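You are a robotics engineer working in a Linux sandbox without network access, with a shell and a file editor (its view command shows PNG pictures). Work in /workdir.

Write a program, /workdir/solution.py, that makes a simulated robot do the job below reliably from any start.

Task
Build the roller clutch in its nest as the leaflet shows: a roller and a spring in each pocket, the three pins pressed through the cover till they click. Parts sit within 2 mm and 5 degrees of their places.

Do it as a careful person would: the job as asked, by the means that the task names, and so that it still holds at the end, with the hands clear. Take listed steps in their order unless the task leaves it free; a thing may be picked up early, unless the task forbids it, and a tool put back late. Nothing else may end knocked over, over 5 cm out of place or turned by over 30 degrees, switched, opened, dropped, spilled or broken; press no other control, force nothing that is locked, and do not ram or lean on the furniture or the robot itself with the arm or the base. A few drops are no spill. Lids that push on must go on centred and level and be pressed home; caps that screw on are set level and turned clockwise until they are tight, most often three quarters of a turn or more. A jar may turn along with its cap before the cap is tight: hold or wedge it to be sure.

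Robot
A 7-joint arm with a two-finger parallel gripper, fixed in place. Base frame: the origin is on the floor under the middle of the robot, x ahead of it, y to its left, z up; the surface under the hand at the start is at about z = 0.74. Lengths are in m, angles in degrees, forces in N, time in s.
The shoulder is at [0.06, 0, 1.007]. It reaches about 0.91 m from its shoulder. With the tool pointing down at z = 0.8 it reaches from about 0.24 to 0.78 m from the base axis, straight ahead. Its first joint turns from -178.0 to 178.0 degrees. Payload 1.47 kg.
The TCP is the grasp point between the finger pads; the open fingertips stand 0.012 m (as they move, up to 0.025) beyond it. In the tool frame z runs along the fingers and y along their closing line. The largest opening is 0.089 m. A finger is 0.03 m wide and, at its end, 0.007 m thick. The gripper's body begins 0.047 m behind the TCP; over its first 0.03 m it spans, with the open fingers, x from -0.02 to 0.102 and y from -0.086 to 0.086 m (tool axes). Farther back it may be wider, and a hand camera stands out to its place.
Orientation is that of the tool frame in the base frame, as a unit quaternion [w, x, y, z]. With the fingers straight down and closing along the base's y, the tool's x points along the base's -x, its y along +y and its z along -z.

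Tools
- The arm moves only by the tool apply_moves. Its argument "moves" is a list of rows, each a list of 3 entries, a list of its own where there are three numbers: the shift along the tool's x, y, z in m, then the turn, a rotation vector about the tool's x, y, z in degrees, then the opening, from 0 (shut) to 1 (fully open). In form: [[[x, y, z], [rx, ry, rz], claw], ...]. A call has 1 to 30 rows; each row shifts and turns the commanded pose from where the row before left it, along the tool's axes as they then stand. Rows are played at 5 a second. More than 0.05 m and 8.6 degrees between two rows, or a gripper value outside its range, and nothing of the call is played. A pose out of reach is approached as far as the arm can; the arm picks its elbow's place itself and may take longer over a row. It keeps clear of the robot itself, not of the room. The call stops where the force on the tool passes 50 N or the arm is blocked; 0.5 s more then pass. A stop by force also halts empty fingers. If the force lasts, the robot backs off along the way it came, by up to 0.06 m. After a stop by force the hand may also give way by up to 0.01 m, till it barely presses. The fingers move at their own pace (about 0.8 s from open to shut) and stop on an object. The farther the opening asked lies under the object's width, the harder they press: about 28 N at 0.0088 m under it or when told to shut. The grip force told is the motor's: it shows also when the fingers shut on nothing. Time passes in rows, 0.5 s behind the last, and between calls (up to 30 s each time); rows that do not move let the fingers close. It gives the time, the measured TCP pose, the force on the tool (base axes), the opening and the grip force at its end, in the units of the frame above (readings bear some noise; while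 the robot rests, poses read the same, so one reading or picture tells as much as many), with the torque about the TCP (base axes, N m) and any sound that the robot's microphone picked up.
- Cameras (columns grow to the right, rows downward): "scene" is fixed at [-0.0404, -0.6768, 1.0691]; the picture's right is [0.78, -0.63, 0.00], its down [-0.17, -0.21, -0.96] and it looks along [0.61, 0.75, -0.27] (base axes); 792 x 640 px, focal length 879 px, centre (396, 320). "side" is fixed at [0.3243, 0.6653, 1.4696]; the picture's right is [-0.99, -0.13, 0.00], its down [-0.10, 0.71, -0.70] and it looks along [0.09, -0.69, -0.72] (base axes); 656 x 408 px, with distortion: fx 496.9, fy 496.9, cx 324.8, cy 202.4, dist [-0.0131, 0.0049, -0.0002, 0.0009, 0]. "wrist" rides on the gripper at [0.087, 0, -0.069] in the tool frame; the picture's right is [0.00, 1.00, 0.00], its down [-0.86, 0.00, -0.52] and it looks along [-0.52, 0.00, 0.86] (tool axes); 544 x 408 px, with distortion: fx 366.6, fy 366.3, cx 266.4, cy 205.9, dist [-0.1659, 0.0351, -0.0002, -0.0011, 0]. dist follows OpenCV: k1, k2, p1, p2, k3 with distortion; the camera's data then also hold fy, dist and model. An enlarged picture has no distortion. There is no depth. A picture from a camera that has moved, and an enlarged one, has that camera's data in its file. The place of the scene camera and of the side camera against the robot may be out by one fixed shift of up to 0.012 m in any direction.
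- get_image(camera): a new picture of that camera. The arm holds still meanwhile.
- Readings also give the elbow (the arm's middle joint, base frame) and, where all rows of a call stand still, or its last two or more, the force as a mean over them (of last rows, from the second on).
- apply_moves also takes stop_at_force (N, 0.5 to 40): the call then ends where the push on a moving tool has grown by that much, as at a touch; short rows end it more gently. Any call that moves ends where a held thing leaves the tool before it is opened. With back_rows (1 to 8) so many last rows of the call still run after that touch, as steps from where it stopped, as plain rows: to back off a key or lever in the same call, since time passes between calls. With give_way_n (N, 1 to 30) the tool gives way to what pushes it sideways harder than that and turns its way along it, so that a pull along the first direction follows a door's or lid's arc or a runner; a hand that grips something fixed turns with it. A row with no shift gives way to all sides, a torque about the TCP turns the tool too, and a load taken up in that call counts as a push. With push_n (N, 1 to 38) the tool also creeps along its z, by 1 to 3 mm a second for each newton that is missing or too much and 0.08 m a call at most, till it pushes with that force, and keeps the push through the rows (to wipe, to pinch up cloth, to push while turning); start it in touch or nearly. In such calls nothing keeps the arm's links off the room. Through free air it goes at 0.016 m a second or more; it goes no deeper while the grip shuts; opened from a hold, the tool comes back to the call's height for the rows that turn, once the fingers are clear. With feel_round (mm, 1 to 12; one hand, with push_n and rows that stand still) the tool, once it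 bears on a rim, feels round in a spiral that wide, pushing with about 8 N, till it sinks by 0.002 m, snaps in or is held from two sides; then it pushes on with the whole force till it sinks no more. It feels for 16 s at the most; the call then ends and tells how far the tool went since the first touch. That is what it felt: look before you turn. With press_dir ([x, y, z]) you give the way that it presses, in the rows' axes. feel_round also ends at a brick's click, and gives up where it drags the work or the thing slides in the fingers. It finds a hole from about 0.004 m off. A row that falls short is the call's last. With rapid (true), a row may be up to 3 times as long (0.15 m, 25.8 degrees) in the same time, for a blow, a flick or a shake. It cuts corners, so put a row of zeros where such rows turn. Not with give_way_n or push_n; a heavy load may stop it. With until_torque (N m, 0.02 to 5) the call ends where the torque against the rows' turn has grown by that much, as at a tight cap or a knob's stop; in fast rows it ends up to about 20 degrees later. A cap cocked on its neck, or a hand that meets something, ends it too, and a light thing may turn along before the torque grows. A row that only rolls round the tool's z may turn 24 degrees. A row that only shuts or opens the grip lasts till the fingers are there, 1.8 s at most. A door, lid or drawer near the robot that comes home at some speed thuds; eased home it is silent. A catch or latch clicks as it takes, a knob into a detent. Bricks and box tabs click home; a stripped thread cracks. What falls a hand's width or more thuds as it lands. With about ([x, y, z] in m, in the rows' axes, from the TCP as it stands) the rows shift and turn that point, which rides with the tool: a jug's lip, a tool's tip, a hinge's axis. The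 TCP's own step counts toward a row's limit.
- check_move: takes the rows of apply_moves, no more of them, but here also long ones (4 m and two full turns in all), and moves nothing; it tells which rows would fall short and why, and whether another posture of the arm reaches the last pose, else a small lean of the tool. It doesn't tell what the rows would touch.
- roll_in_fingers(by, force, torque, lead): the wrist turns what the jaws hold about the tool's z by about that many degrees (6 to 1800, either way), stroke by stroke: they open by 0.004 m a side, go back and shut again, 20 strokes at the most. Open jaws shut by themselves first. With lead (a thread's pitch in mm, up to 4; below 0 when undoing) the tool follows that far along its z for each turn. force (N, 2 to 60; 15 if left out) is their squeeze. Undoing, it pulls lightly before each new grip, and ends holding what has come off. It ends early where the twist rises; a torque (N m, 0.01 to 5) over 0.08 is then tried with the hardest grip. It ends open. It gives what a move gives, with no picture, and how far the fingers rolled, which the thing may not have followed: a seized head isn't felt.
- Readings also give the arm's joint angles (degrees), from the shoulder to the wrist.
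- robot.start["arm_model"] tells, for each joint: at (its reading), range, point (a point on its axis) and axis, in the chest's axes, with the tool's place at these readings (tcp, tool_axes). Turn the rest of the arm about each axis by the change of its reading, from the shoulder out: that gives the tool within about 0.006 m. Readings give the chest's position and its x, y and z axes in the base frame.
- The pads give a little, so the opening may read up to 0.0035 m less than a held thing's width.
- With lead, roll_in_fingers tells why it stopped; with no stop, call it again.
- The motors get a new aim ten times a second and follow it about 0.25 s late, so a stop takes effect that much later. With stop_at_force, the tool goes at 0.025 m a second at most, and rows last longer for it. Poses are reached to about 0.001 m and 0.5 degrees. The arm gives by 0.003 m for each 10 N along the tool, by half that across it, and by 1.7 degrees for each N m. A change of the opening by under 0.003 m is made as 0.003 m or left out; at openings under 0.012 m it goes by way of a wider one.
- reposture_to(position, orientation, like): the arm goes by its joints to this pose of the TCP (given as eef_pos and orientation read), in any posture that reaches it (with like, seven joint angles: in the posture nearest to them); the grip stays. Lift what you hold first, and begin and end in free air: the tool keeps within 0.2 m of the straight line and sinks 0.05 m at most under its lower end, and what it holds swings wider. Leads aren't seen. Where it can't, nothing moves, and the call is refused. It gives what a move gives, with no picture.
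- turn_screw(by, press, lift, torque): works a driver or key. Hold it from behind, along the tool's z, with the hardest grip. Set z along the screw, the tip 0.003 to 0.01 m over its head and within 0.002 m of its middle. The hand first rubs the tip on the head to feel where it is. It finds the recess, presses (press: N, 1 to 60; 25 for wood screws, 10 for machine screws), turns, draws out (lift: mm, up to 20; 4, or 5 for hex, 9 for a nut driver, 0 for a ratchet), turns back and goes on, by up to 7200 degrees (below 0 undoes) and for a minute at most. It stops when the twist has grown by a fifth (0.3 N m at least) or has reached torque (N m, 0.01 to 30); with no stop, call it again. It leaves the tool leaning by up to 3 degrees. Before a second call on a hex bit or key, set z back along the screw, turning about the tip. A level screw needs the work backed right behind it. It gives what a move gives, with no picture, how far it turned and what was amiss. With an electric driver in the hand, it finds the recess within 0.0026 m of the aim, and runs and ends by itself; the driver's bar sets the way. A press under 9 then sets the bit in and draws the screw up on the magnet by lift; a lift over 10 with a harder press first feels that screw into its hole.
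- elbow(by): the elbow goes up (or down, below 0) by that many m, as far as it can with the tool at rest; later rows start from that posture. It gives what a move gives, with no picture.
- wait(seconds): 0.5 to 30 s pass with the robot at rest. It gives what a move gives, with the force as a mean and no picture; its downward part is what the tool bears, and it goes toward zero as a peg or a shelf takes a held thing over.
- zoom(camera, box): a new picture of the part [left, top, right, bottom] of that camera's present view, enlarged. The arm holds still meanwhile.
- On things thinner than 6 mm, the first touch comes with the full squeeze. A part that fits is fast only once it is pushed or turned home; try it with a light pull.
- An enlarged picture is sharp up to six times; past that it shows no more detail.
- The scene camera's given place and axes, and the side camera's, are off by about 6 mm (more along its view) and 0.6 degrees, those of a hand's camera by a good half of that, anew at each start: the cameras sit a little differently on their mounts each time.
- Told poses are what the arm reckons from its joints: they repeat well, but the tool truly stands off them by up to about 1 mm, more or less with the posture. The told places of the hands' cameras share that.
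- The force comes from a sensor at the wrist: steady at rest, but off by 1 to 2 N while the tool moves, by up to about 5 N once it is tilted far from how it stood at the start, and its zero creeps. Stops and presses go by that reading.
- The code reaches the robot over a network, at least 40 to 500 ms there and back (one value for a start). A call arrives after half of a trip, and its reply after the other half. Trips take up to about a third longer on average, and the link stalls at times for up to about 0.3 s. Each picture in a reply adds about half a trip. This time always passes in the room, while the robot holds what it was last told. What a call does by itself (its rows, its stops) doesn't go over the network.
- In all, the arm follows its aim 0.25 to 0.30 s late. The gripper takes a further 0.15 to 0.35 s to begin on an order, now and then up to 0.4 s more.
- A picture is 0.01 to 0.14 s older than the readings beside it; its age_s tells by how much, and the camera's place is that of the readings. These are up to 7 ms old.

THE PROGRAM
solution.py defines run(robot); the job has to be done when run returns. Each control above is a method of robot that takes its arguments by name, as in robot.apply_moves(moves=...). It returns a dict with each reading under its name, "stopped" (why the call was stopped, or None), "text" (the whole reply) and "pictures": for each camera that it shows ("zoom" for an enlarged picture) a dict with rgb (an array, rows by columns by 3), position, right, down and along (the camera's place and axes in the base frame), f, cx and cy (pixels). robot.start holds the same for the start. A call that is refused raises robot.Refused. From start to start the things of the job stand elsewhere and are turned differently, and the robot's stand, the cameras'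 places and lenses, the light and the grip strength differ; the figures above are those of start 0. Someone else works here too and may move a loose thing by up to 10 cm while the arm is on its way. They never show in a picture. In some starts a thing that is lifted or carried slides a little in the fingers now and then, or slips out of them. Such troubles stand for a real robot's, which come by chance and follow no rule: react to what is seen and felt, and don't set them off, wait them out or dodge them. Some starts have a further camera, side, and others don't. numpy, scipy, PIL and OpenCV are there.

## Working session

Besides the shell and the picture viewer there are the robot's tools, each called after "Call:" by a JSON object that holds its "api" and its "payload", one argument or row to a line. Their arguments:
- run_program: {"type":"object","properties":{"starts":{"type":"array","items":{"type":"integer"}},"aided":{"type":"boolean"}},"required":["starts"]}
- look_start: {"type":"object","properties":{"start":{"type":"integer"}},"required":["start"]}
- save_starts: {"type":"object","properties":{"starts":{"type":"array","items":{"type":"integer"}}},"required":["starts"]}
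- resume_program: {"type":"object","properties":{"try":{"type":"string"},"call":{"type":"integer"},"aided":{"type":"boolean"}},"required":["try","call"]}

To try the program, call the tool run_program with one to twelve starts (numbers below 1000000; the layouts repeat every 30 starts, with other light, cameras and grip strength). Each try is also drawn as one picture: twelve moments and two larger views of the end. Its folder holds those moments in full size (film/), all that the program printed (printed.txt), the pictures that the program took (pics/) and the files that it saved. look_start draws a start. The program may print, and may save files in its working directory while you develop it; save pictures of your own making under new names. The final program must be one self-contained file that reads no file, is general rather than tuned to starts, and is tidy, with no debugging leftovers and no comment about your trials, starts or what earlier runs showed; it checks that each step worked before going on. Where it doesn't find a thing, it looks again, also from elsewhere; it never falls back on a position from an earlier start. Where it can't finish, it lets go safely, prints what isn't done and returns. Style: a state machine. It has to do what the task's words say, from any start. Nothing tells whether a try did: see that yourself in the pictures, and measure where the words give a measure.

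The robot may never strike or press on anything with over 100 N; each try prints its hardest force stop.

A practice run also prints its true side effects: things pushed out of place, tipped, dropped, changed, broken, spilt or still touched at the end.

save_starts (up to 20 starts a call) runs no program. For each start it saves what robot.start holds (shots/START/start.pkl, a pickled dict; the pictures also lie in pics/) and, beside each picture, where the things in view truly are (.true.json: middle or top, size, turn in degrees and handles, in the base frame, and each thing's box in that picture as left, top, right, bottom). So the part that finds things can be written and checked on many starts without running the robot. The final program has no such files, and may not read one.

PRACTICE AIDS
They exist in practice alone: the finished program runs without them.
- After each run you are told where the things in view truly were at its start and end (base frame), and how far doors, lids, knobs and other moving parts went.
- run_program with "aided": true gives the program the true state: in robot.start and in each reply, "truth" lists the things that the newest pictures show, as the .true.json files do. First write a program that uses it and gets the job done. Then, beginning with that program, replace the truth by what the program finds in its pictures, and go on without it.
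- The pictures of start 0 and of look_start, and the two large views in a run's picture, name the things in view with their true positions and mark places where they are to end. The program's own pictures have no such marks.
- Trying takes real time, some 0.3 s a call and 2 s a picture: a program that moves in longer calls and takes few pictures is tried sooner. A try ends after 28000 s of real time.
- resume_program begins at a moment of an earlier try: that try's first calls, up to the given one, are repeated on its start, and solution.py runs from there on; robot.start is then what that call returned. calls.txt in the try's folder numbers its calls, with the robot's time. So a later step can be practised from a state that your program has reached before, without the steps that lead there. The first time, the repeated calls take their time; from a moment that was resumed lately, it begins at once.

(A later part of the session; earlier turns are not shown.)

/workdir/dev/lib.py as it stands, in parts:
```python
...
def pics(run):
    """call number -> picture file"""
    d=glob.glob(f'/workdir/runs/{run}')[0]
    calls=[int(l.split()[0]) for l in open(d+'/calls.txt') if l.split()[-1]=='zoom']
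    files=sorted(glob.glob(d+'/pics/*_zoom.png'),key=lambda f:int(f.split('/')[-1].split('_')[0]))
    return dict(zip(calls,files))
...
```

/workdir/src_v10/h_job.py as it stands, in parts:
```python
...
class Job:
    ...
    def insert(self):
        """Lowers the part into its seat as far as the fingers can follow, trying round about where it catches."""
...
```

Call:
{"api": "run_program", "payload": {
  "starts": [1001,1002,1003,1004,1005,1006,1007,1008,1009,1010,1011,1012]
}}

```text
start 1001: the program ran to its end; ended at 906 s after 647 calls; force stops 0; side effects: none; picture: runs/034_start1001/film.png
truly, at the start (base frame, m): clutch roller middle [0.423, 0.498, 0.749], turned 97.0 degrees; accordion spring middle [0.461, 0.288, 0.749], turned 133.0 degrees; clutch roller middle [0.695, 0.316, 0.749], turned 103.0 degrees; accordion spring middle [0.682, 0.202, 0.749], turned -179.0 degrees; clutch roller middle [0.532, 0.043, 0.749], turned -109.0 degrees; accordion spring middle [0.375, 0.392, 0.749], turned -118.0 degrees; clutch roller middle [0.557, 0.106, 0.749], turned -87.0 degrees; accordion spring middle [0.442, 0.366, 0.749], turned 66.0 degrees; clutch roller middle [0.681, 0.398, 0.749], turned 59.0 degrees; accordion spring middle [0.706, 0.478, 0.749], turned -109.0 degrees; clutch roller middle [0.43, 0.305, 0.749], turned 81.0 degrees; accordion spring middle [0.697, 0.246, 0.749], turned 142.0 degrees; bronze thrust ring middle [0.422, 0.221, 0.744], turned -129.0 degrees; inner race middle [0.703, -0.119, 0.757], turned -104.0 degrees; clutch cover middle [0.674, 0.054, 0.748], turned 119.0 degrees; locking pin middle [0.605, 0.14, 0.752], turned 16.0 degrees
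truly, at the end (base frame, m): clutch roller middle [0.568, 0.25, 0.773], turned 134.0 degrees; accordion spring middle [0.589, 0.245, 0.773], turned -151.0 degrees; clutch roller middle [0.594, 0.205, 0.773], turned 168.0 degrees; accordion spring middle [0.579, 0.19, 0.773], turned -91.0 degrees; clutch roller middle [0.543, 0.235, 0.773], turned -151.0 degrees; accordion spring middle [0.547, 0.195, 0.773], turned -148.0 degrees; clutch roller middle [0.568, 0.189, 0.773], turned -12.0 degrees; accordion spring middle [0.537, 0.226, 0.773], turned -27.0 degrees; clutch roller middle [0.594, 0.235, 0.773], turned 57.0 degrees; accordion spring middle [0.557, 0.25, 0.773], turned -90.0 degrees; clutch roller middle [0.542, 0.204, 0.773], turned 82.0 degrees; accordion spring middle [0.6, 0.214, 0.773], turned -29.0 degrees; bronze thrust ring middle [0.568, 0.22, 0.76], turned -136.0 degrees; inner race middle [0.568, 0.22, 0.781], turned -71.0 degrees; clutch cover middle [0.569, 0.22, 0.793], turned 150.0 degrees; locking pin middle [0.594, 0.187, 0.786], turned 48.0 degrees
The clutch is built.

start 1002: the program ran to its end; ended at 1371 s after 864 calls; force stops 0; side effects: none; picture: runs/034_start1002/film.png
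truly, at the start (base frame, m): clutch roller middle [0.399, 0.467, 0.749], turned -155.0 degrees; accordion spring middle [0.596, 0.304, 0.749], turned -99.0 degrees; clutch roller middle [0.607, 0.556, 0.749], turned -153.0 degrees; accordion spring middle [0.736, 0.405, 0.749], turned 128.0 degrees; clutch roller middle [0.717, 0.183, 0.749], turned -89.0 degrees; accordion spring middle [0.668, 0.412, 0.749], turned -96.0 degrees; clutch roller middle [0.723, 0.149, 0.749], turned -127.0 degrees; accordion spring middle [0.731, 0.3, 0.749], turned -162.0 degrees; clutch roller middle [0.702, 0.333, 0.749], turned -57.0 degrees; accordion spring middle [0.434, 0.272, 0.749], turned 68.0 degrees; clutch roller middle [0.666, 0.367, 0.749], turned 169.0 degrees; accordion spring middle [0.45, 0.232, 0.749], turned 145.0 degrees; bronze thrust ring middle [0.39, 0.036, 0.744], turned -178.0 degrees; inner race middle [0.441, -0.221, 0.757], turned -171.0 degrees; clutch cover middle [0.663, -0.008, 0.748], turned -156.0 degrees; locking pin middle [0.537, 0.005, 0.752], turned -36.0 degrees
truly, at the end (base frame, m): clutch roller middle [0.542, 0.236, 0.773], turned 132.0 degrees; clutch roller middle [0.569, 0.25, 0.773], turned 168.0 degrees; accordion spring middle [0.536, 0.225, 0.773], turned -30.0 degrees; clutch roller middle [0.569, 0.189, 0.773], turned 62.0 degrees; accordion spring middle [0.547, 0.195, 0.773], turned 30.0 degrees; clutch roller middle [0.595, 0.205, 0.773], turned 130.0 degrees; accordion spring middle [0.557, 0.25, 0.773], turned -91.0 degrees; clutch roller middle [0.594, 0.235, 0.773], turned -138.0 degrees; accordion spring middle [0.579, 0.189, 0.773], turned 90.0 degrees; clutch roller middle [0.542, 0.205, 0.773], turned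 171.0 degrees; accordion spring middle [0.601, 0.214, 0.773], turned 152.0 degrees; bronze thrust ring middle [0.568, 0.22, 0.76], turned -165.0 degrees; inner race middle [0.568, 0.22, 0.781], turned -117.0 degrees; clutch cover middle [0.568, 0.22, 0.793], turned -90.0 degrees; locking pin middle [0.584, 0.259, 0.787], turned 31.0 degrees; locking pin middle [0.527, 0.214, 0.787], turned 49.0 degrees
carry: the part slipped out of the fingers
carry: the part slipped out of the fingers
The clutch is built.

start 1003: the program ran to its end; ended at 1110 s after 626 calls; force stops 0; side effects: none; picture: runs/034_start1003/film.png
truly, at the start (base frame, m): clutch roller middle [0.502, 0.073, 0.749], turned 90.0 degrees; accordion spring middle [0.711, 0.443, 0.749], turned 9.0 degrees; clutch roller middle [0.78, 0.37, 0.749], turned 93.0 degrees; accordion spring middle [0.426, 0.391, 0.749], turned -51.0 degrees; clutch roller middle [0.477, 0.113, 0.749], turned -25.0 degrees; accordion spring middle [0.725, 0.185, 0.749], turned 43.0 degrees; clutch roller middle [0.655, 0.377, 0.746], turned 79.0 degrees; accordion spring middle [0.663, 0.316, 0.749], turned 12.0 degrees; clutch roller middle [0.625, 0.113, 0.749], turned -25.0 degrees; accordion spring middle [0.666, 0.139, 0.749], turned 33.0 degrees; clutch roller middle [0.605, 0.536, 0.749], turned 10.0 degrees; accordion spring middle [0.473, 0.333, 0.749], turned -115.0 degrees; bronze thrust ring middle [0.719, 0.302, 0.744], turned -71.0 degrees; inner race middle [0.725, -0.178, 0.757], turned 143.0 degrees; clutch cover middle [0.617, 0.007, 0.748], turned 164.0 degrees; locking pin middle [0.429, 0.036, 0.752], turned 174.0 degrees
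truly, at the end (base frame, m): clutch roller middle [0.568, 0.189, 0.773], turned 172.0 degrees; accordion spring middle [0.589, 0.245, 0.773], turned 30.0 degrees; clutch roller middle [0.542, 0.235, 0.773], turned -11.0 degrees; accordion spring middle [0.547, 0.194, 0.773], turned -150.0 degrees; clutch roller middle [0.594, 0.235, 0.773], turned -10.0 degrees; accordion spring middle [0.557, 0.251, 0.773], turned 92.0 degrees; clutch roller middle [0.542, 0.205, 0.773], turned 126.0 degrees; accordion spring middle [0.579, 0.189, 0.773], turned 90.0 degrees; clutch roller middle [0.594, 0.205, 0.773], turned -69.0 degrees; accordion spring middle [0.6, 0.214, 0.773], turned -30.0 degrees; clutch roller middle [0.568, 0.25, 0.773], turned 29.0 degrees; accordion spring middle [0.536, 0.226, 0.773], turned 152.0 degrees; bronze thrust ring middle [0.568, 0.22, 0.76], turned -109.0 degrees; inner race middle [0.568, 0.22, 0.781], turned 176.0 degrees; clutch cover middle [0.569, 0.22, 0.793], turned 150.0 degrees; locking pin middle [0.594, 0.187, 0.786], turned 111.0 degrees
The clutch is built.

start 1004: the program ran to its end; ended at 1122 s after 687 calls; force stops 0; side effects: none; picture: runs/034_start1004/film.png
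truly, at the start (base frame, m): clutch roller middle [0.747, 0.329, 0.749], turned -80.0 degrees; accordion spring middle [0.342, 0.228, 0.749], turned 38.0 degrees; clutch roller middle [0.553, 0.5, 0.749], turned 52.0 degrees; accordion spring middle [0.68, 0.093, 0.749], turned -115.0 degrees; clutch roller middle [0.426, 0.184, 0.749], turned -119.0 degrees; accordion spring middle [0.671, 0.327, 0.749], turned -55.0 degrees; clutch roller middle [0.482, 0.529, 0.749], turned 170.0 degrees; accordion spring middle [0.649, 0.198, 0.749], turned -104.0 degrees; clutch roller middle [0.391, 0.193, 0.749], turned 18.0 degrees; accordion spring middle [0.714, 0.233, 0.749], turned 34.0 degrees; clutch roller middle [0.66, 0.237, 0.749], turned -66.0 degrees; accordion spring middle [0.714, 0.341, 0.749], turned -54.0 degrees; bronze thrust ring middle [0.421, 0.078, 0.744], turned -13.0 degrees; inner race middle [0.446, -0.174, 0.757], turned 40.0 degrees; clutch cover middle [0.609, -0.017, 0.748], turned -55.0 degrees; locking pin middle [0.432, -0.031, 0.752], turned -137.0 degrees
truly, at the end (base frame, m): clutch roller middle [0.568, 0.14, 0.773], turned -57.0 degrees; accordion spring middle [0.557, 0.2, 0.773], turned 90.0 degrees; clutch roller middle [0.568, 0.2, 0.773], turned -136.0 degrees; accordion spring middle [0.6, 0.164, 0.773], turned 149.0 degrees; clutch roller middle [0.594, 0.154, 0.773], turned -176.0 degrees; accordion spring middle [0.547, 0.146, 0.773], turned 32.0 degrees; clutch roller middle [0.594, 0.185, 0.773], turned -41.0 degrees; accordion spring middle [0.579, 0.14, 0.773], turned 90.0 degrees; clutch roller middle [0.541, 0.155, 0.773], turned 17.0 degrees; accordion spring middle [0.536, 0.175, 0.773], turned 150.0 degrees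; clutch roller middle [0.541, 0.185, 0.773], turned -114.0 degrees; accordion spring middle [0.59, 0.194, 0.773], turned 29.0 degrees; bronze thrust ring middle [0.568, 0.17, 0.76], turned -4.0 degrees; inner race middle [0.568, 0.169, 0.781], turned 78.0 degrees; clutch cover middle [0.568, 0.17, 0.793], turned -90.0 degrees; locking pin middle [0.526, 0.164, 0.787], turned -130.0 degrees
carry: the part slipped out of the fingers
The clutch is built.

start 1005: the program ran to its end; ended at 864 s after 610 calls; force stops 0; side effects: none; picture: runs/034_start1005/film.png
truly, at the start (base frame, m): clutch roller middle [0.45, 0.267, 0.749], turned -81.0 degrees; accordion spring middle [0.401, 0.083, 0.749], turned 12.0 degrees; clutch roller middle [0.46, -0.04, 0.749], turned 104.0 degrees; accordion spring middle [0.67, 0.149, 0.749], turned 92.0 degrees; clutch roller middle [0.689, 0.309, 0.749], turned -158.0 degrees; accordion spring middle [0.703, 0.227, 0.749], turned -2.0 degrees; clutch roller middle [0.515, 0.402, 0.749], turned 67.0 degrees; accordion spring middle [0.563, -0.043, 0.749], turned -158.0 degrees; clutch roller middle [0.709, 0.02, 0.749], turned -47.0 degrees; accordion spring middle [0.725, 0.087, 0.749], turned -41.0 degrees; clutch roller middle [0.737, 0.166, 0.749], turned 17.0 degrees; accordion spring middle [0.458, 0.07, 0.749], turned -139.0 degrees; bronze thrust ring middle [0.532, -0.106, 0.744], turned -91.0 degrees; inner race middle [0.444, -0.225, 0.757], turned 38.0 degrees; clutch cover middle [0.681, -0.076, 0.748], turned 5.0 degrees; locking pin middle [0.659, -0.323, 0.752], turned -103.0 degrees
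truly, at the end (base frame, m): clutch roller middle [0.568, 0.039, 0.773], turned -26.0 degrees; accordion spring middle [0.536, 0.075, 0.773], turned -29.0 degrees; clutch roller middle [0.542, 0.054, 0.773], turned 88.0 degrees; accordion spring middle [0.6, 0.064, 0.773], turned -30.0 degrees; clutch roller middle [0.542, 0.085, 0.773], turned 145.0 degrees; accordion spring middle [0.557, 0.1, 0.773], turned -91.0 degrees; accordion spring middle [0.547, 0.045, 0.773], turned -149.0 degrees; clutch roller middle [0.594, 0.054, 0.773], turned -152.0 degrees; accordion spring middle [0.589, 0.094, 0.773], turned 29.0 degrees; clutch roller middle [0.568, 0.1, 0.773], turned -148.0 degrees; accordion spring middle [0.579, 0.039, 0.773], turned -90.0 degrees; bronze thrust ring middle [0.568, 0.07, 0.76], turned -70.0 degrees; inner race middle [0.568, 0.07, 0.781], turned 76.0 degrees; clutch cover middle [0.568, 0.07, 0.793], turned 30.0 degrees; locking pin middle [0.526, 0.064, 0.787], turned -66.0 degrees; locking pin middle [0.584, 0.109, 0.787], turned -173.0 degrees
carry: the part slipped out of the fingers
The clutch is built.

start 1006: the program ran to its end; ended at 941 s after 604 calls; force stops 0; side effects: none; picture: runs/034_start1006/film.png
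truly, at the start (base frame, m): clutch roller middle [0.4, 0.105, 0.749], turned 33.0 degrees; accordion spring middle [0.666, 0.284, 0.749], turned -76.0 degrees; clutch roller middle [0.39, 0.195, 0.749], turned -111.0 degrees; accordion spring middle [0.551, 0.402, 0.749], turned -167.0 degrees; clutch roller middle [0.363, 0.238, 0.749], turned -134.0 degrees; accordion spring middle [0.46, 0.225, 0.749], turned 179.0 degrees; clutch roller middle [0.716, 0.282, 0.749], turned -143.0 degrees; accordion spring middle [0.425, 0.069, 0.749], turned -48.0 degrees; clutch roller middle [0.438, 0.333, 0.749], turned 175.0 degrees; accordion spring middle [0.474, 0.179, 0.749], turned -67.0 degrees; clutch roller middle [0.667, 0.249, 0.749], turned -136.0 degrees; accordion spring middle [0.546, -0.041, 0.749], turned 35.0 degrees; bronze thrust ring middle [0.706, 0.154, 0.744], turned -43.0 degrees; inner race middle [0.731, 0.044, 0.757], turned 42.0 degrees; clutch cover middle [0.432, -0.353, 0.748], turned 141.0 degrees; locking pin middle [0.478, -0.072, 0.752], turned -166.0 degrees
truly, at the end (base frame, m): clutch roller middle [0.568, 0.1, 0.773], turned -70.0 degrees; accordion spring middle [0.547, 0.046, 0.773], turned -150.0 degrees; clutch roller middle [0.542, 0.055, 0.773], turned -120.0 degrees; accordion spring middle [0.557, 0.1, 0.773], turned 90.0 degrees; clutch roller middle [0.594, 0.055, 0.773], turned 151.0 degrees; accordion spring middle [0.589, 0.094, 0.773], turned -149.0 degrees; clutch roller middle [0.568, 0.039, 0.773], turned -89.0 degrees; accordion spring middle [0.6, 0.064, 0.773], turned -28.0 degrees; clutch roller middle [0.542, 0.085, 0.773], turned 109.0 degrees; accordion spring middle [0.579, 0.039, 0.773], turned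 -88.0 degrees; clutch roller middle [0.595, 0.084, 0.773], turned -112.0 degrees; accordion spring middle [0.536, 0.076, 0.773], turned -30.0 degrees; bronze thrust ring middle [0.568, 0.07, 0.76], turned -94.0 degrees; inner race middle [0.569, 0.07, 0.781], turned 109.0 degrees; clutch cover middle [0.569, 0.07, 0.793], turned 150.0 degrees; locking pin middle [0.584, 0.109, 0.787], turned -117.0 degrees
approach: the race is not where it was seen
The clutch is built.

start 1007: the program ran to its end; ended at 860 s after 613 calls; force stops 0; side effects: none; picture: runs/034_start1007/film.png
truly, at the start (base frame, m): clutch roller middle [0.511, 0.065, 0.749], turned -65.0 degrees; accordion spring middle [0.696, 0.158, 0.749], turned 42.0 degrees; clutch roller middle [0.676, 0.26, 0.749], turned 116.0 degrees; accordion spring middle [0.703, 0.078, 0.749], turned -52.0 degrees; clutch roller middle [0.749, 0.041, 0.749], turned -122.0 degrees; accordion spring middle [0.489, 0.286, 0.749], turned 157.0 degrees; clutch roller middle [0.338, 0.154, 0.749], turned -66.0 degrees; accordion spring middle [0.738, 0.138, 0.749], turned 65.0 degrees; clutch roller middle [0.65, 0.06, 0.749], turned 109.0 degrees; accordion spring middle [0.437, 0.109, 0.749], turned -4.0 degrees; clutch roller middle [0.466, 0.094, 0.749], turned -171.0 degrees; accordion spring middle [0.439, -0.055, 0.749], turned 28.0 degrees; bronze thrust ring middle [0.701, -0.016, 0.744], turned 79.0 degrees; inner race middle [0.376, -0.066, 0.757], turned -51.0 degrees; clutch cover middle [0.704, -0.128, 0.748], turned 16.0 degrees; locking pin middle [0.519, -0.164, 0.752], turned -156.0 degrees
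truly, at the end (base frame, m): clutch roller middle [0.568, 0.0, 0.773], turned -170.0 degrees; accordion spring middle [0.537, -0.024, 0.773], turned -31.0 degrees; clutch roller middle [0.595, -0.045, 0.773], turned 72.0 degrees; accordion spring middle [0.6, -0.036, 0.773], turned -31.0 degrees; clutch roller middle [0.568, -0.061, 0.773], turned -108.0 degrees; accordion spring middle [0.557, 0.0, 0.773], turned -90.0 degrees; clutch roller middle [0.542, -0.015, 0.773], turned -126.0 degrees; accordion spring middle [0.578, -0.061, 0.773], turned 91.0 degrees; clutch roller middle [0.542, -0.045, 0.773], turned 129.0 degrees; accordion spring middle [0.547, -0.055, 0.773], turned 30.0 degrees; clutch roller middle [0.594, -0.015, 0.773], turned -151.0 degrees; accordion spring middle [0.589, -0.005, 0.773], turned 32.0 degrees; bronze thrust ring middle [0.568, -0.03, 0.76], turned 76.0 degrees; inner race middle [0.569, -0.03, 0.781], turned -44.0 degrees; clutch cover middle [0.569, -0.03, 0.793], turned 30.0 degrees; locking pin middle [0.594, -0.063, 0.786], turned 171.0 degrees
pick: the fingers closed to 0.0 mm, not on the ring
The clutch is built.

start 1008: the program ran to its end; ended at 950 s after 594 calls; force stops 0; side effects: none; picture: runs/034_start1008/film.png
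truly, at the start (base frame, m): clutch roller middle [0.687, 0.336, 0.749], turned -114.0 degrees; accordion spring middle [0.404, 0.388, 0.749], turned 116.0 degrees; clutch roller middle [0.365, 0.22, 0.749], turned -5.0 degrees; accordion spring middle [0.463, 0.162, 0.749], turned -140.0 degrees; clutch roller middle [0.452, 0.071, 0.749], turned -28.0 degrees; accordion spring middle [0.438, 0.252, 0.749], turned -120.0 degrees; clutch roller middle [0.389, 0.126, 0.749], turned 66.0 degrees; accordion spring middle [0.46, 0.116, 0.749], turned -39.0 degrees; clutch roller middle [0.718, 0.199, 0.749], turned 41.0 degrees; accordion spring middle [0.419, 0.321, 0.749], turned 60.0 degrees; clutch roller middle [0.674, -0.074, 0.749], turned 59.0 degrees; accordion spring middle [0.666, 0.216, 0.749], turned -158.0 degrees; bronze thrust ring middle [0.357, -0.051, 0.744], turned 110.0 degrees; inner race middle [0.512, -0.045, 0.757], turned 80.0 degrees; clutch cover middle [0.667, -0.168, 0.748], turned 150.0 degrees; locking pin middle [0.725, 0.016, 0.752], turned -172.0 degrees
truly, at the end (base frame, m): clutch roller middle [0.687, 0.336, 0.749], turned -114.0 degrees; accordion spring middle [0.404, 0.388, 0.749], turned 116.0 degrees; clutch roller middle [0.365, 0.22, 0.749], turned -5.0 degrees; accordion spring middle [0.463, 0.162, 0.749], turned -140.0 degrees; clutch roller middle [0.452, 0.071, 0.749], turned -28.0 degrees; accordion spring middle [0.438, 0.252, 0.749], turned -120.0 degrees; clutch roller middle [0.389, 0.126, 0.749], turned 66.0 degrees; accordion spring middle [0.46, 0.116, 0.749], turned -39.0 degrees; clutch roller middle [0.718, 0.199, 0.749], turned 41.0 degrees; accordion spring middle [0.419, 0.321, 0.749], turned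 60.0 degrees; clutch roller middle [0.674, -0.074, 0.749], turned 59.0 degrees; accordion spring middle [0.666, 0.216, 0.749], turned -158.0 degrees; bronze thrust ring middle [0.557, 0.066, 0.777], turned 126.0 degrees; inner race middle [0.512, -0.045, 0.757], turned 80.0 degrees; clutch cover middle [0.667, -0.168, 0.748], turned 150.0 degrees; locking pin middle [0.725, 0.016, 0.752], turned -172.0 degrees
carry: the part slipped out of the fingers
pick: the fingers closed to 0.0 mm, not on the ring
No ring can be found and fetched.
Not done: ring, race, roller, roller, roller, roller, roller, roller, spring, spring, spring, spring, spring, spring, cover, pin, pin, pin

start 1009: the program ran to its end; ended at 983 s after 678 calls; force stops 0; side effects: none; picture: runs/034_start1009/film.png
truly, at the start (base frame, m): clutch roller middle [0.607, -0.125, 0.749], turned 174.0 degrees; accordion spring middle [0.714, 0.33, 0.749], turned 143.0 degrees; clutch roller middle [0.787, 0.234, 0.749], turned -40.0 degrees; accordion spring middle [0.76, 0.201, 0.749], turned 37.0 degrees; clutch roller middle [0.694, -0.098, 0.749], turned -57.0 degrees; accordion spring middle [0.758, -0.08, 0.749], turned 1.0 degrees; clutch roller middle [0.559, 0.126, 0.749], turned 157.0 degrees; accordion spring middle [0.801, 0.139, 0.749], turned -86.0 degrees; clutch roller middle [0.521, -0.044, 0.749], turned -7.0 degrees; accordion spring middle [0.567, 0.04, 0.749], turned 23.0 degrees; clutch roller middle [0.73, -0.118, 0.749], turned -67.0 degrees; accordion spring middle [0.549, 0.228, 0.749], turned -89.0 degrees; bronze thrust ring middle [0.534, -0.177, 0.744], turned 121.0 degrees; inner race middle [0.502, 0.042, 0.757], turned -9.0 degrees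; clutch cover middle [0.574, -0.356, 0.748], turned -114.0 degrees; locking pin middle [0.63, -0.252, 0.752], turned 142.0 degrees
truly, at the end (base frame, m): clutch roller middle [0.642, 0.035, 0.773], turned 149.0 degrees; accordion spring middle [0.647, -0.005, 0.773], turned 30.0 degrees; clutch roller middle [0.669, 0.051, 0.773], turned 175.0 degrees; accordion spring middle [0.636, 0.026, 0.773], turned -30.0 degrees; clutch roller middle [0.694, 0.035, 0.773], turned -16.0 degrees; accordion spring middle [0.679, -0.011, 0.773], turned 90.0 degrees; clutch roller middle [0.668, -0.01, 0.773], turned -124.0 degrees; accordion spring middle [0.689, 0.045, 0.773], turned -150.0 degrees; clutch roller middle [0.642, 0.006, 0.773], turned 29.0 degrees; accordion spring middle [0.657, 0.051, 0.773], turned -90.0 degrees; clutch roller middle [0.694, 0.005, 0.773], turned -92.0 degrees; accordion spring middle [0.7, 0.014, 0.773], turned 149.0 degrees; bronze thrust ring middle [0.669, 0.02, 0.76], turned 143.0 degrees; inner race middle [0.669, 0.02, 0.781], turned -17.0 degrees; clutch cover middle [0.668, 0.02, 0.793], turned -90.0 degrees; locking pin middle [0.626, 0.014, 0.786], turned 169.0 degrees
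approach: the roller is not where it was seen
The clutch is built.

start 1010: the program ran to its end; ended at 1061 s after 693 calls; force stops 0; side effects: none; picture: runs/034_start1010/film.png
truly, at the start (base frame, m): clutch roller middle [0.672, 0.163, 0.749], turned -25.0 degrees; accordion spring middle [0.763, 0.321, 0.749], turned -170.0 degrees; clutch roller middle [0.719, 0.142, 0.749], turned -63.0 degrees; accordion spring middle [0.529, 0.405, 0.749], turned -133.0 degrees; clutch roller middle [0.697, -0.003, 0.749], turned 87.0 degrees; accordion spring middle [0.679, 0.258, 0.749], turned -166.0 degrees; clutch roller middle [0.718, 0.264, 0.749], turned 149.0 degrees; accordion spring middle [0.698, 0.229, 0.749], turned -4.0 degrees; clutch roller middle [0.679, 0.198, 0.749], turned -51.0 degrees; accordion spring middle [0.463, 0.246, 0.749], turned 123.0 degrees; clutch roller middle [0.42, 0.181, 0.749], turned 109.0 degrees; accordion spring middle [0.716, 0.043, 0.749], turned -141.0 degrees; bronze thrust ring middle [0.427, 0.018, 0.744], turned -69.0 degrees; inner race middle [0.414, 0.105, 0.757], turned 107.0 degrees; clutch cover middle [0.594, -0.105, 0.748], turned -178.0 degrees; locking pin middle [0.702, -0.066, 0.752], turned -14.0 degrees
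truly, at the end (base frame, m): clutch roller middle [0.567, 0.04, 0.773], turned 29.0 degrees; accordion spring middle [0.557, 0.1, 0.773], turned 88.0 degrees; clutch roller middle [0.568, 0.1, 0.773], turned 154.0 degrees; clutch roller middle [0.594, 0.054, 0.773], turned 12.0 degrees; accordion spring middle [0.579, 0.039, 0.773], turned -90.0 degrees; clutch roller middle [0.541, 0.055, 0.773], turned 126.0 degrees; accordion spring middle [0.536, 0.076, 0.773], turned -32.0 degrees; clutch roller middle [0.594, 0.085, 0.773], turned 30.0 degrees; accordion spring middle [0.589, 0.095, 0.773], turned -150.0 degrees; clutch roller middle [0.541, 0.085, 0.773], turned 51.0 degrees; accordion spring middle [0.599, 0.063, 0.773], turned 150.0 degrees; bronze thrust ring middle [0.568, 0.07, 0.76], turned -60.0 degrees; inner race middle [0.568, 0.069, 0.781], turned 94.0 degrees; clutch cover middle [0.568, 0.069, 0.793], turned 150.0 degrees; locking pin middle [0.584, 0.109, 0.787], turned 110.0 degrees; locking pin middle [0.526, 0.064, 0.787], turned -69.0 degrees
pick: the fingers closed to 0.0 mm, not on the roller
The clutch is built.

start 1011: the program ran to its end; ended at 974 s after 577 calls; force stops 0; side effects: none; picture: runs/034_start1011/film.png
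truly, at the start (base frame, m): clutch roller middle [0.495, 0.061, 0.749], turned -14.0 degrees; accordion spring middle [0.679, 0.151, 0.749], turned 144.0 degrees; clutch roller middle [0.468, 0.143, 0.749], turned 45.0 degrees; accordion spring middle [0.414, 0.195, 0.749], turned 98.0 degrees; clutch roller middle [0.747, 0.206, 0.749], turned -2.0 degrees; accordion spring middle [0.743, 0.351, 0.749], turned 105.0 degrees; clutch roller middle [0.545, 0.488, 0.749], turned -179.0 degrees; accordion spring middle [0.481, 0.193, 0.749], turned -146.0 degrees; clutch roller middle [0.688, 0.342, 0.749], turned 160.0 degrees; accordion spring middle [0.49, 0.331, 0.749], turned -125.0 degrees; clutch roller middle [0.73, 0.292, 0.749], turned -29.0 degrees; accordion spring middle [0.527, 0.261, 0.744], turned 139.0 degrees; bronze thrust ring middle [0.402, 0.128, 0.744], turned -118.0 degrees; inner race middle [0.422, -0.136, 0.757], turned -89.0 degrees; clutch cover middle [0.697, 0.018, 0.748], turned 11.0 degrees; locking pin middle [0.579, 0.082, 0.752], turned -125.0 degrees
truly, at the end (base frame, m): clutch roller middle [0.568, 0.14, 0.773], turned 73.0 degrees; accordion spring middle [0.589, 0.195, 0.773], turned -150.0 degrees; clutch roller middle [0.568, 0.2, 0.773], turned 106.0 degrees; accordion spring middle [0.6, 0.164, 0.773], turned -30.0 degrees; clutch roller middle [0.542, 0.155, 0.773], turned -48.0 degrees; accordion spring middle [0.536, 0.175, 0.773], turned -30.0 degrees; clutch roller middle [0.542, 0.185, 0.773], turned 108.0 degrees; accordion spring middle [0.579, 0.139, 0.773], turned -90.0 degrees; clutch roller middle [0.595, 0.155, 0.773], turned -129.0 degrees; accordion spring middle [0.557, 0.2, 0.773], turned -91.0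 degrees; clutch roller middle [0.594, 0.185, 0.773], turned -8.0 degrees; accordion spring middle [0.547, 0.145, 0.773], turned -150.0 degrees; bronze thrust ring middle [0.569, 0.17, 0.76], turned -122.0 degrees; inner race middle [0.569, 0.17, 0.781], turned -50.0 degrees; clutch cover middle [0.569, 0.17, 0.793], turned 30.0 degrees; locking pin middle [0.584, 0.209, 0.787], turned -8.0 degrees
The clutch is built.

start 1012: the program ran to its end; ended at 1011 s after 704 calls; force stops 0; side effects: none; picture: runs/034_start1012/film.png
truly, at the start (base frame, m): clutch roller middle [0.681, 0.113, 0.749], turned 58.0 degrees; accordion spring middle [0.451, 0.017, 0.749], turned -86.0 degrees; clutch roller middle [0.389, 0.189, 0.749], turned -91.0 degrees; accordion spring middle [0.375, 0.079, 0.749], turned 22.0 degrees; clutch roller middle [0.694, 0.001, 0.749], turned 33.0 degrees; accordion spring middle [0.724, -0.009, 0.749], turned -64.0 degrees; clutch roller middle [0.546, -0.138, 0.749], turned 74.0 degrees; accordion spring middle [0.524, 0.288, 0.749], turned -85.0 degrees; clutch roller middle [0.458, 0.303, 0.749], turned -114.0 degrees; accordion spring middle [0.444, 0.078, 0.749], turned 123.0 degrees; clutch roller middle [0.716, 0.291, 0.749], turned 109.0 degrees; accordion spring middle [0.464, 0.132, 0.749], turned -98.0 degrees; bronze thrust ring middle [0.304, -0.219, 0.744], turned 31.0 degrees; inner race middle [0.481, -0.43, 0.757], turned 117.0 degrees; clutch cover middle [0.639, -0.19, 0.748], turned -10.0 degrees; locking pin middle [0.713, -0.098, 0.752], turned -145.0 degrees
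truly, at the end (base frame, m): clutch roller middle [0.594, -0.015, 0.773], turned 75.0 degrees; accordion spring middle [0.6, -0.036, 0.773], turned -30.0 degrees; clutch roller middle [0.569, 0.001, 0.773], turned 152.0 degrees; accordion spring middle [0.548, -0.055, 0.773], turned 31.0 degrees; clutch roller middle [0.542, -0.015, 0.773], turned 5.0 degrees; accordion spring middle [0.589, -0.005, 0.773], turned -151.0 degrees; clutch roller middle [0.594, -0.044, 0.773], turned 73.0 degrees; accordion spring middle [0.536, -0.025, 0.773], turned 150.0 degrees; clutch roller middle [0.541, -0.045, 0.773], turned -127.0 degrees; accordion spring middle [0.579, -0.06, 0.773], turned -90.0 degrees; clutch roller middle [0.567, -0.061, 0.773], turned 152.0 degrees; accordion spring middle [0.557, 0.001, 0.773], turned 92.0 degrees; bronze thrust ring middle [0.568, -0.03, 0.76], turned 67.0 degrees; inner race middle [0.569, -0.03, 0.781], turned 165.0 degrees; clutch cover middle [0.568, -0.03, 0.793], turned 150.0 degrees; locking pin middle [0.594, -0.063, 0.786], turned -128.0 degrees
carry: the part slipped out of the fingers
set_down: the part slipped out of the fingers
The clutch is built.
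```

```bash
cd /workdir && cat runs/034_start1008/printed.txt && ls runs/034_start1008 runs/034_start1008/film && sed -n 60,200p runs/034_start1008/calls.txt | cut -c1-120 | awk '{printf "%s; ", $0}'
```

```text
carry: the part slipped out of the fingers
pick: the fingers closed to 0.0 mm, not on the ring
No ring can be found and fetched.
Not done: ring, race, roller, roller, roller, roller, roller, roller, spring, spring, spring, spring, spring, spring, cover, pin, pin, pin
runs/034_start1008:
calls.txt
film
film.png
pics
printed.txt
solution.py

runs/034_start1008/film:
00_0s.png
01_22s.png
02_45s.png
03_81s.png
04_132s.png
05_166s.png
06_231s.png
07_309s.png
08_413s.png
09_611s.png
10_780s.png
11_950s.png
60 72.0 s zoom; 61 72.6 s zoom; 62 74.7 s apply_moves; 63 75.1 s zoom; 64 75.6 s zoom; 65 77.9 s apply_moves; 66 78.2 s zoom; 67 78.8 s zoom; 68 80.8 s apply_moves; 69 81.2 s zoom; 70 81.7 s zoom; 71 109.3 s apply_moves; 72 109.6 s zoom; 73 111.3 s apply_moves; 74 111.7 s zoom; 75 114.3 s apply_moves; 76 116.4 s apply_moves; 77 118.9 s apply_moves; 78 121.8 s apply_moves; 79 123.9 s apply_moves; 80 125.4 s apply_moves; 81 127.0 s apply_moves; 82 127.3 s zoom; 83 129.4 s apply_moves; 84 131.7 s apply_moves; 85 132.1 s zoom; 86 132.6 s zoom; 87 134.5 s apply_moves; 88 134.8 s zoom; 89 135.3 s zoom; 90 137.2 s apply_moves; 91 137.6 s zoom; 92 138.1 s zoom; 93 140.0 s apply_moves; 94 140.4 s zoom; 95 140.9 s zoom; 96 142.8 s apply_moves; 97 143.2 s zoom; 98 143.7 s zoom; 99 145.8 s apply_moves; 100 146.1 s zoom; 101 146.7 s zoom; 102 148.8 s apply_moves; 103 149.1 s zoom; 104 149.6 s zoom; 105 151.7 s apply_moves; 106 152.1 s zoom; 107 152.6 s zoom; 108 154.5 s apply_moves; 109 154.8 s zoom; 110 155.4 s zoom; 111 157.5 s apply_moves; 112 157.8 s zoom; 113 158.4 s zoom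; 114 160.5 s apply_moves; 115 160.8 s zoom; 116 161.3 s zoom; 117 163.4 s apply_moves; 118 163.8 s zoom; 119 164.3 s zoom; 120 166.3 s apply_moves; 121 166.7 s zoom; 122 167.2 s zoom; 123 169.3 s apply_moves; 124 169.7 s zoom; 125 170.2 s zoom; 126 172.3 s apply_moves; 127 172.7 s zoom; 128 173.2 s zoom; 129 175.3 s apply_moves; 130 175.6 s zoom; 131 176.2 s zoom; 132 177.9 s apply_moves; 133 178.2 s zoom; 134 178.8 s zoom; 135 180.9 s apply_moves; 136 181.3 s zoom; 137 181.8 s zoom; 138 183.9 s apply_moves; 139 184.2 s zoom; 140 184.8 s zoom; 141 186.8 s apply_moves; 142 187.2 s zoom; 143 187.8 s zoom; 144 219.2 s apply_moves; 145 219.5 s zoom; 146 221.9 s apply_moves; 147 222.2 s zoom; 148 224.5 s apply_moves; 149 224.9 s zoom; 150 230.9 s apply_moves; 151 233.8 s apply_moves; 152 234.2 s zoom; 153 234.8 s zoom; 154 236.9 s apply_moves; 155 237.2 s zoom; 156 237.8 s zoom; 157 239.9 s apply_moves; 158 240.3 s zoom; 159 240.8 s zoom; 160 242.9 s apply_moves; 161 243.2 s zoom; 162 243.8 s zoom; 163 245.5 s elbow; 164 247.1 s apply_moves; 165 247.5 s zoom; 166 248.1 s zoom; 167 250.1 s apply_moves; 168 250.4 s zoom; 169 251.0 s zoom; 170 253.1 s apply_moves; 171 253.4 s zoom; 172 254.0 s zoom; 173 256.1 s apply_moves; 174 256.5 s zoom; 175 257.1 s zoom; 176 258.9 s apply_moves; 177 259.4 s zoom; 178 259.9 s zoom; 179 262.0 s apply_moves; 180 262.3 s zoom; 181 262.9 s zoom; 182 264.9 s apply_moves; 183 265.3 s zoom; 184 265.9 s zoom; 185 267.9 s apply_moves; 186 268.6 s zoom; 187 269.1 s zoom; 188 271.0 s apply_moves; 189 271.3 s zoom; 190 271.9 s zoom; 191 273.9 s apply_moves; 192 274.3 s zoom; 193 274.9 s zoom; 194 276.9 s apply_moves; 195 277.3 s zoom; 196 277.8 s zoom; 197 279.9 s apply_moves; 198 280.3 s zoom; 199 280.8 s zoom; 200 309.3 s apply_moves; 
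```

View /workdir/runs/034_start1008/film.png

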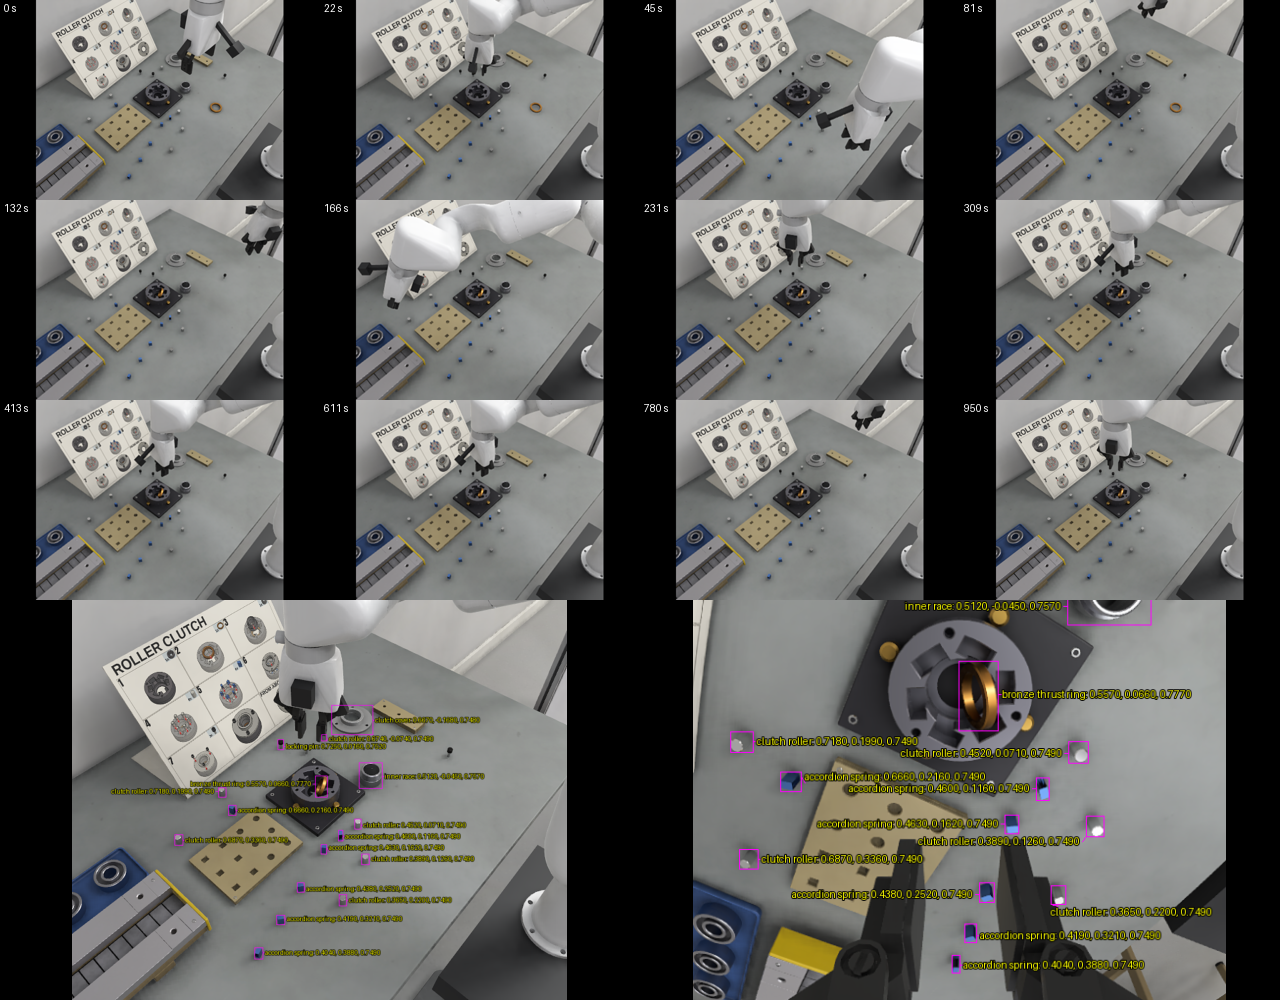

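```bash
cd /workdir && cat > dev/ends.py <<'EOF'
import sys,glob,cv2,numpy as np,os
ims=[]
for d in sorted(glob.glob(f'/workdir/runs/{sys.argv[1]}_*')):
    f=sorted(glob.glob(d+'/pics/*_zoom.png'),key=lambda f:int(f.split('/')[-1].split('_')[0]))
    # last picture, and the last one from above before the cover goes on
    im=cv2.resize(cv2.imread(f[-1]),(440,330)); cv2.putText(im,d.split('start')[1],(5,25),0,0.9,(0,255,255),2); ims.append(im)
while len(ims)%4: ims.append(ims[0]*0)
cv2.imwrite('/workdir/pics/a.png',np.vstack([np.hstack(ims[i:i+4]) for i in range(0,len(ims),4)]))
EOF
python3 dev/ends.py 034; python3 - <<'EOF'
import sys; sys.path.insert(0,'/workdir/dev')
from lib import *
P=pics('034_start1008'); print([k for k in P if 78<k<235])
ims=[cv2.resize(cv2.imread(P[k]),(560,420)) for k in (82,145,147,149)]
cv2.imwrite('/workdir/pics/b.png',np.vstack([np.hstack(ims[:2]),np.hstack(ims[2:])]))
EOF
```

```text
[82, 85, 86, 88, 89, 91, 92, 94, 95, 97, 98, 100, 101, 103, 104, 106, 107, 109, 110, 112, 113, 115, 116, 118, 119, 121, 122, 124, 125, 127, 128, 130, 131, 133, 134, 136, 137, 139, 140, 142, 143, 145, 147, 149, 152, 153, 155, 156, 158, 159, 161, 162, 165, 166, 168, 169, 171, 172, 174, 175, 177, 178, 180, 181, 183, 184, 186, 187, 189, 190, 192, 193, 195, 196, 198, 199, 201, 203, 205, 208, 209, 211, 212, 214, 215, 217, 218, 220, 221, 223, 224, 226, 227, 229, 230, 232, 233]
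```

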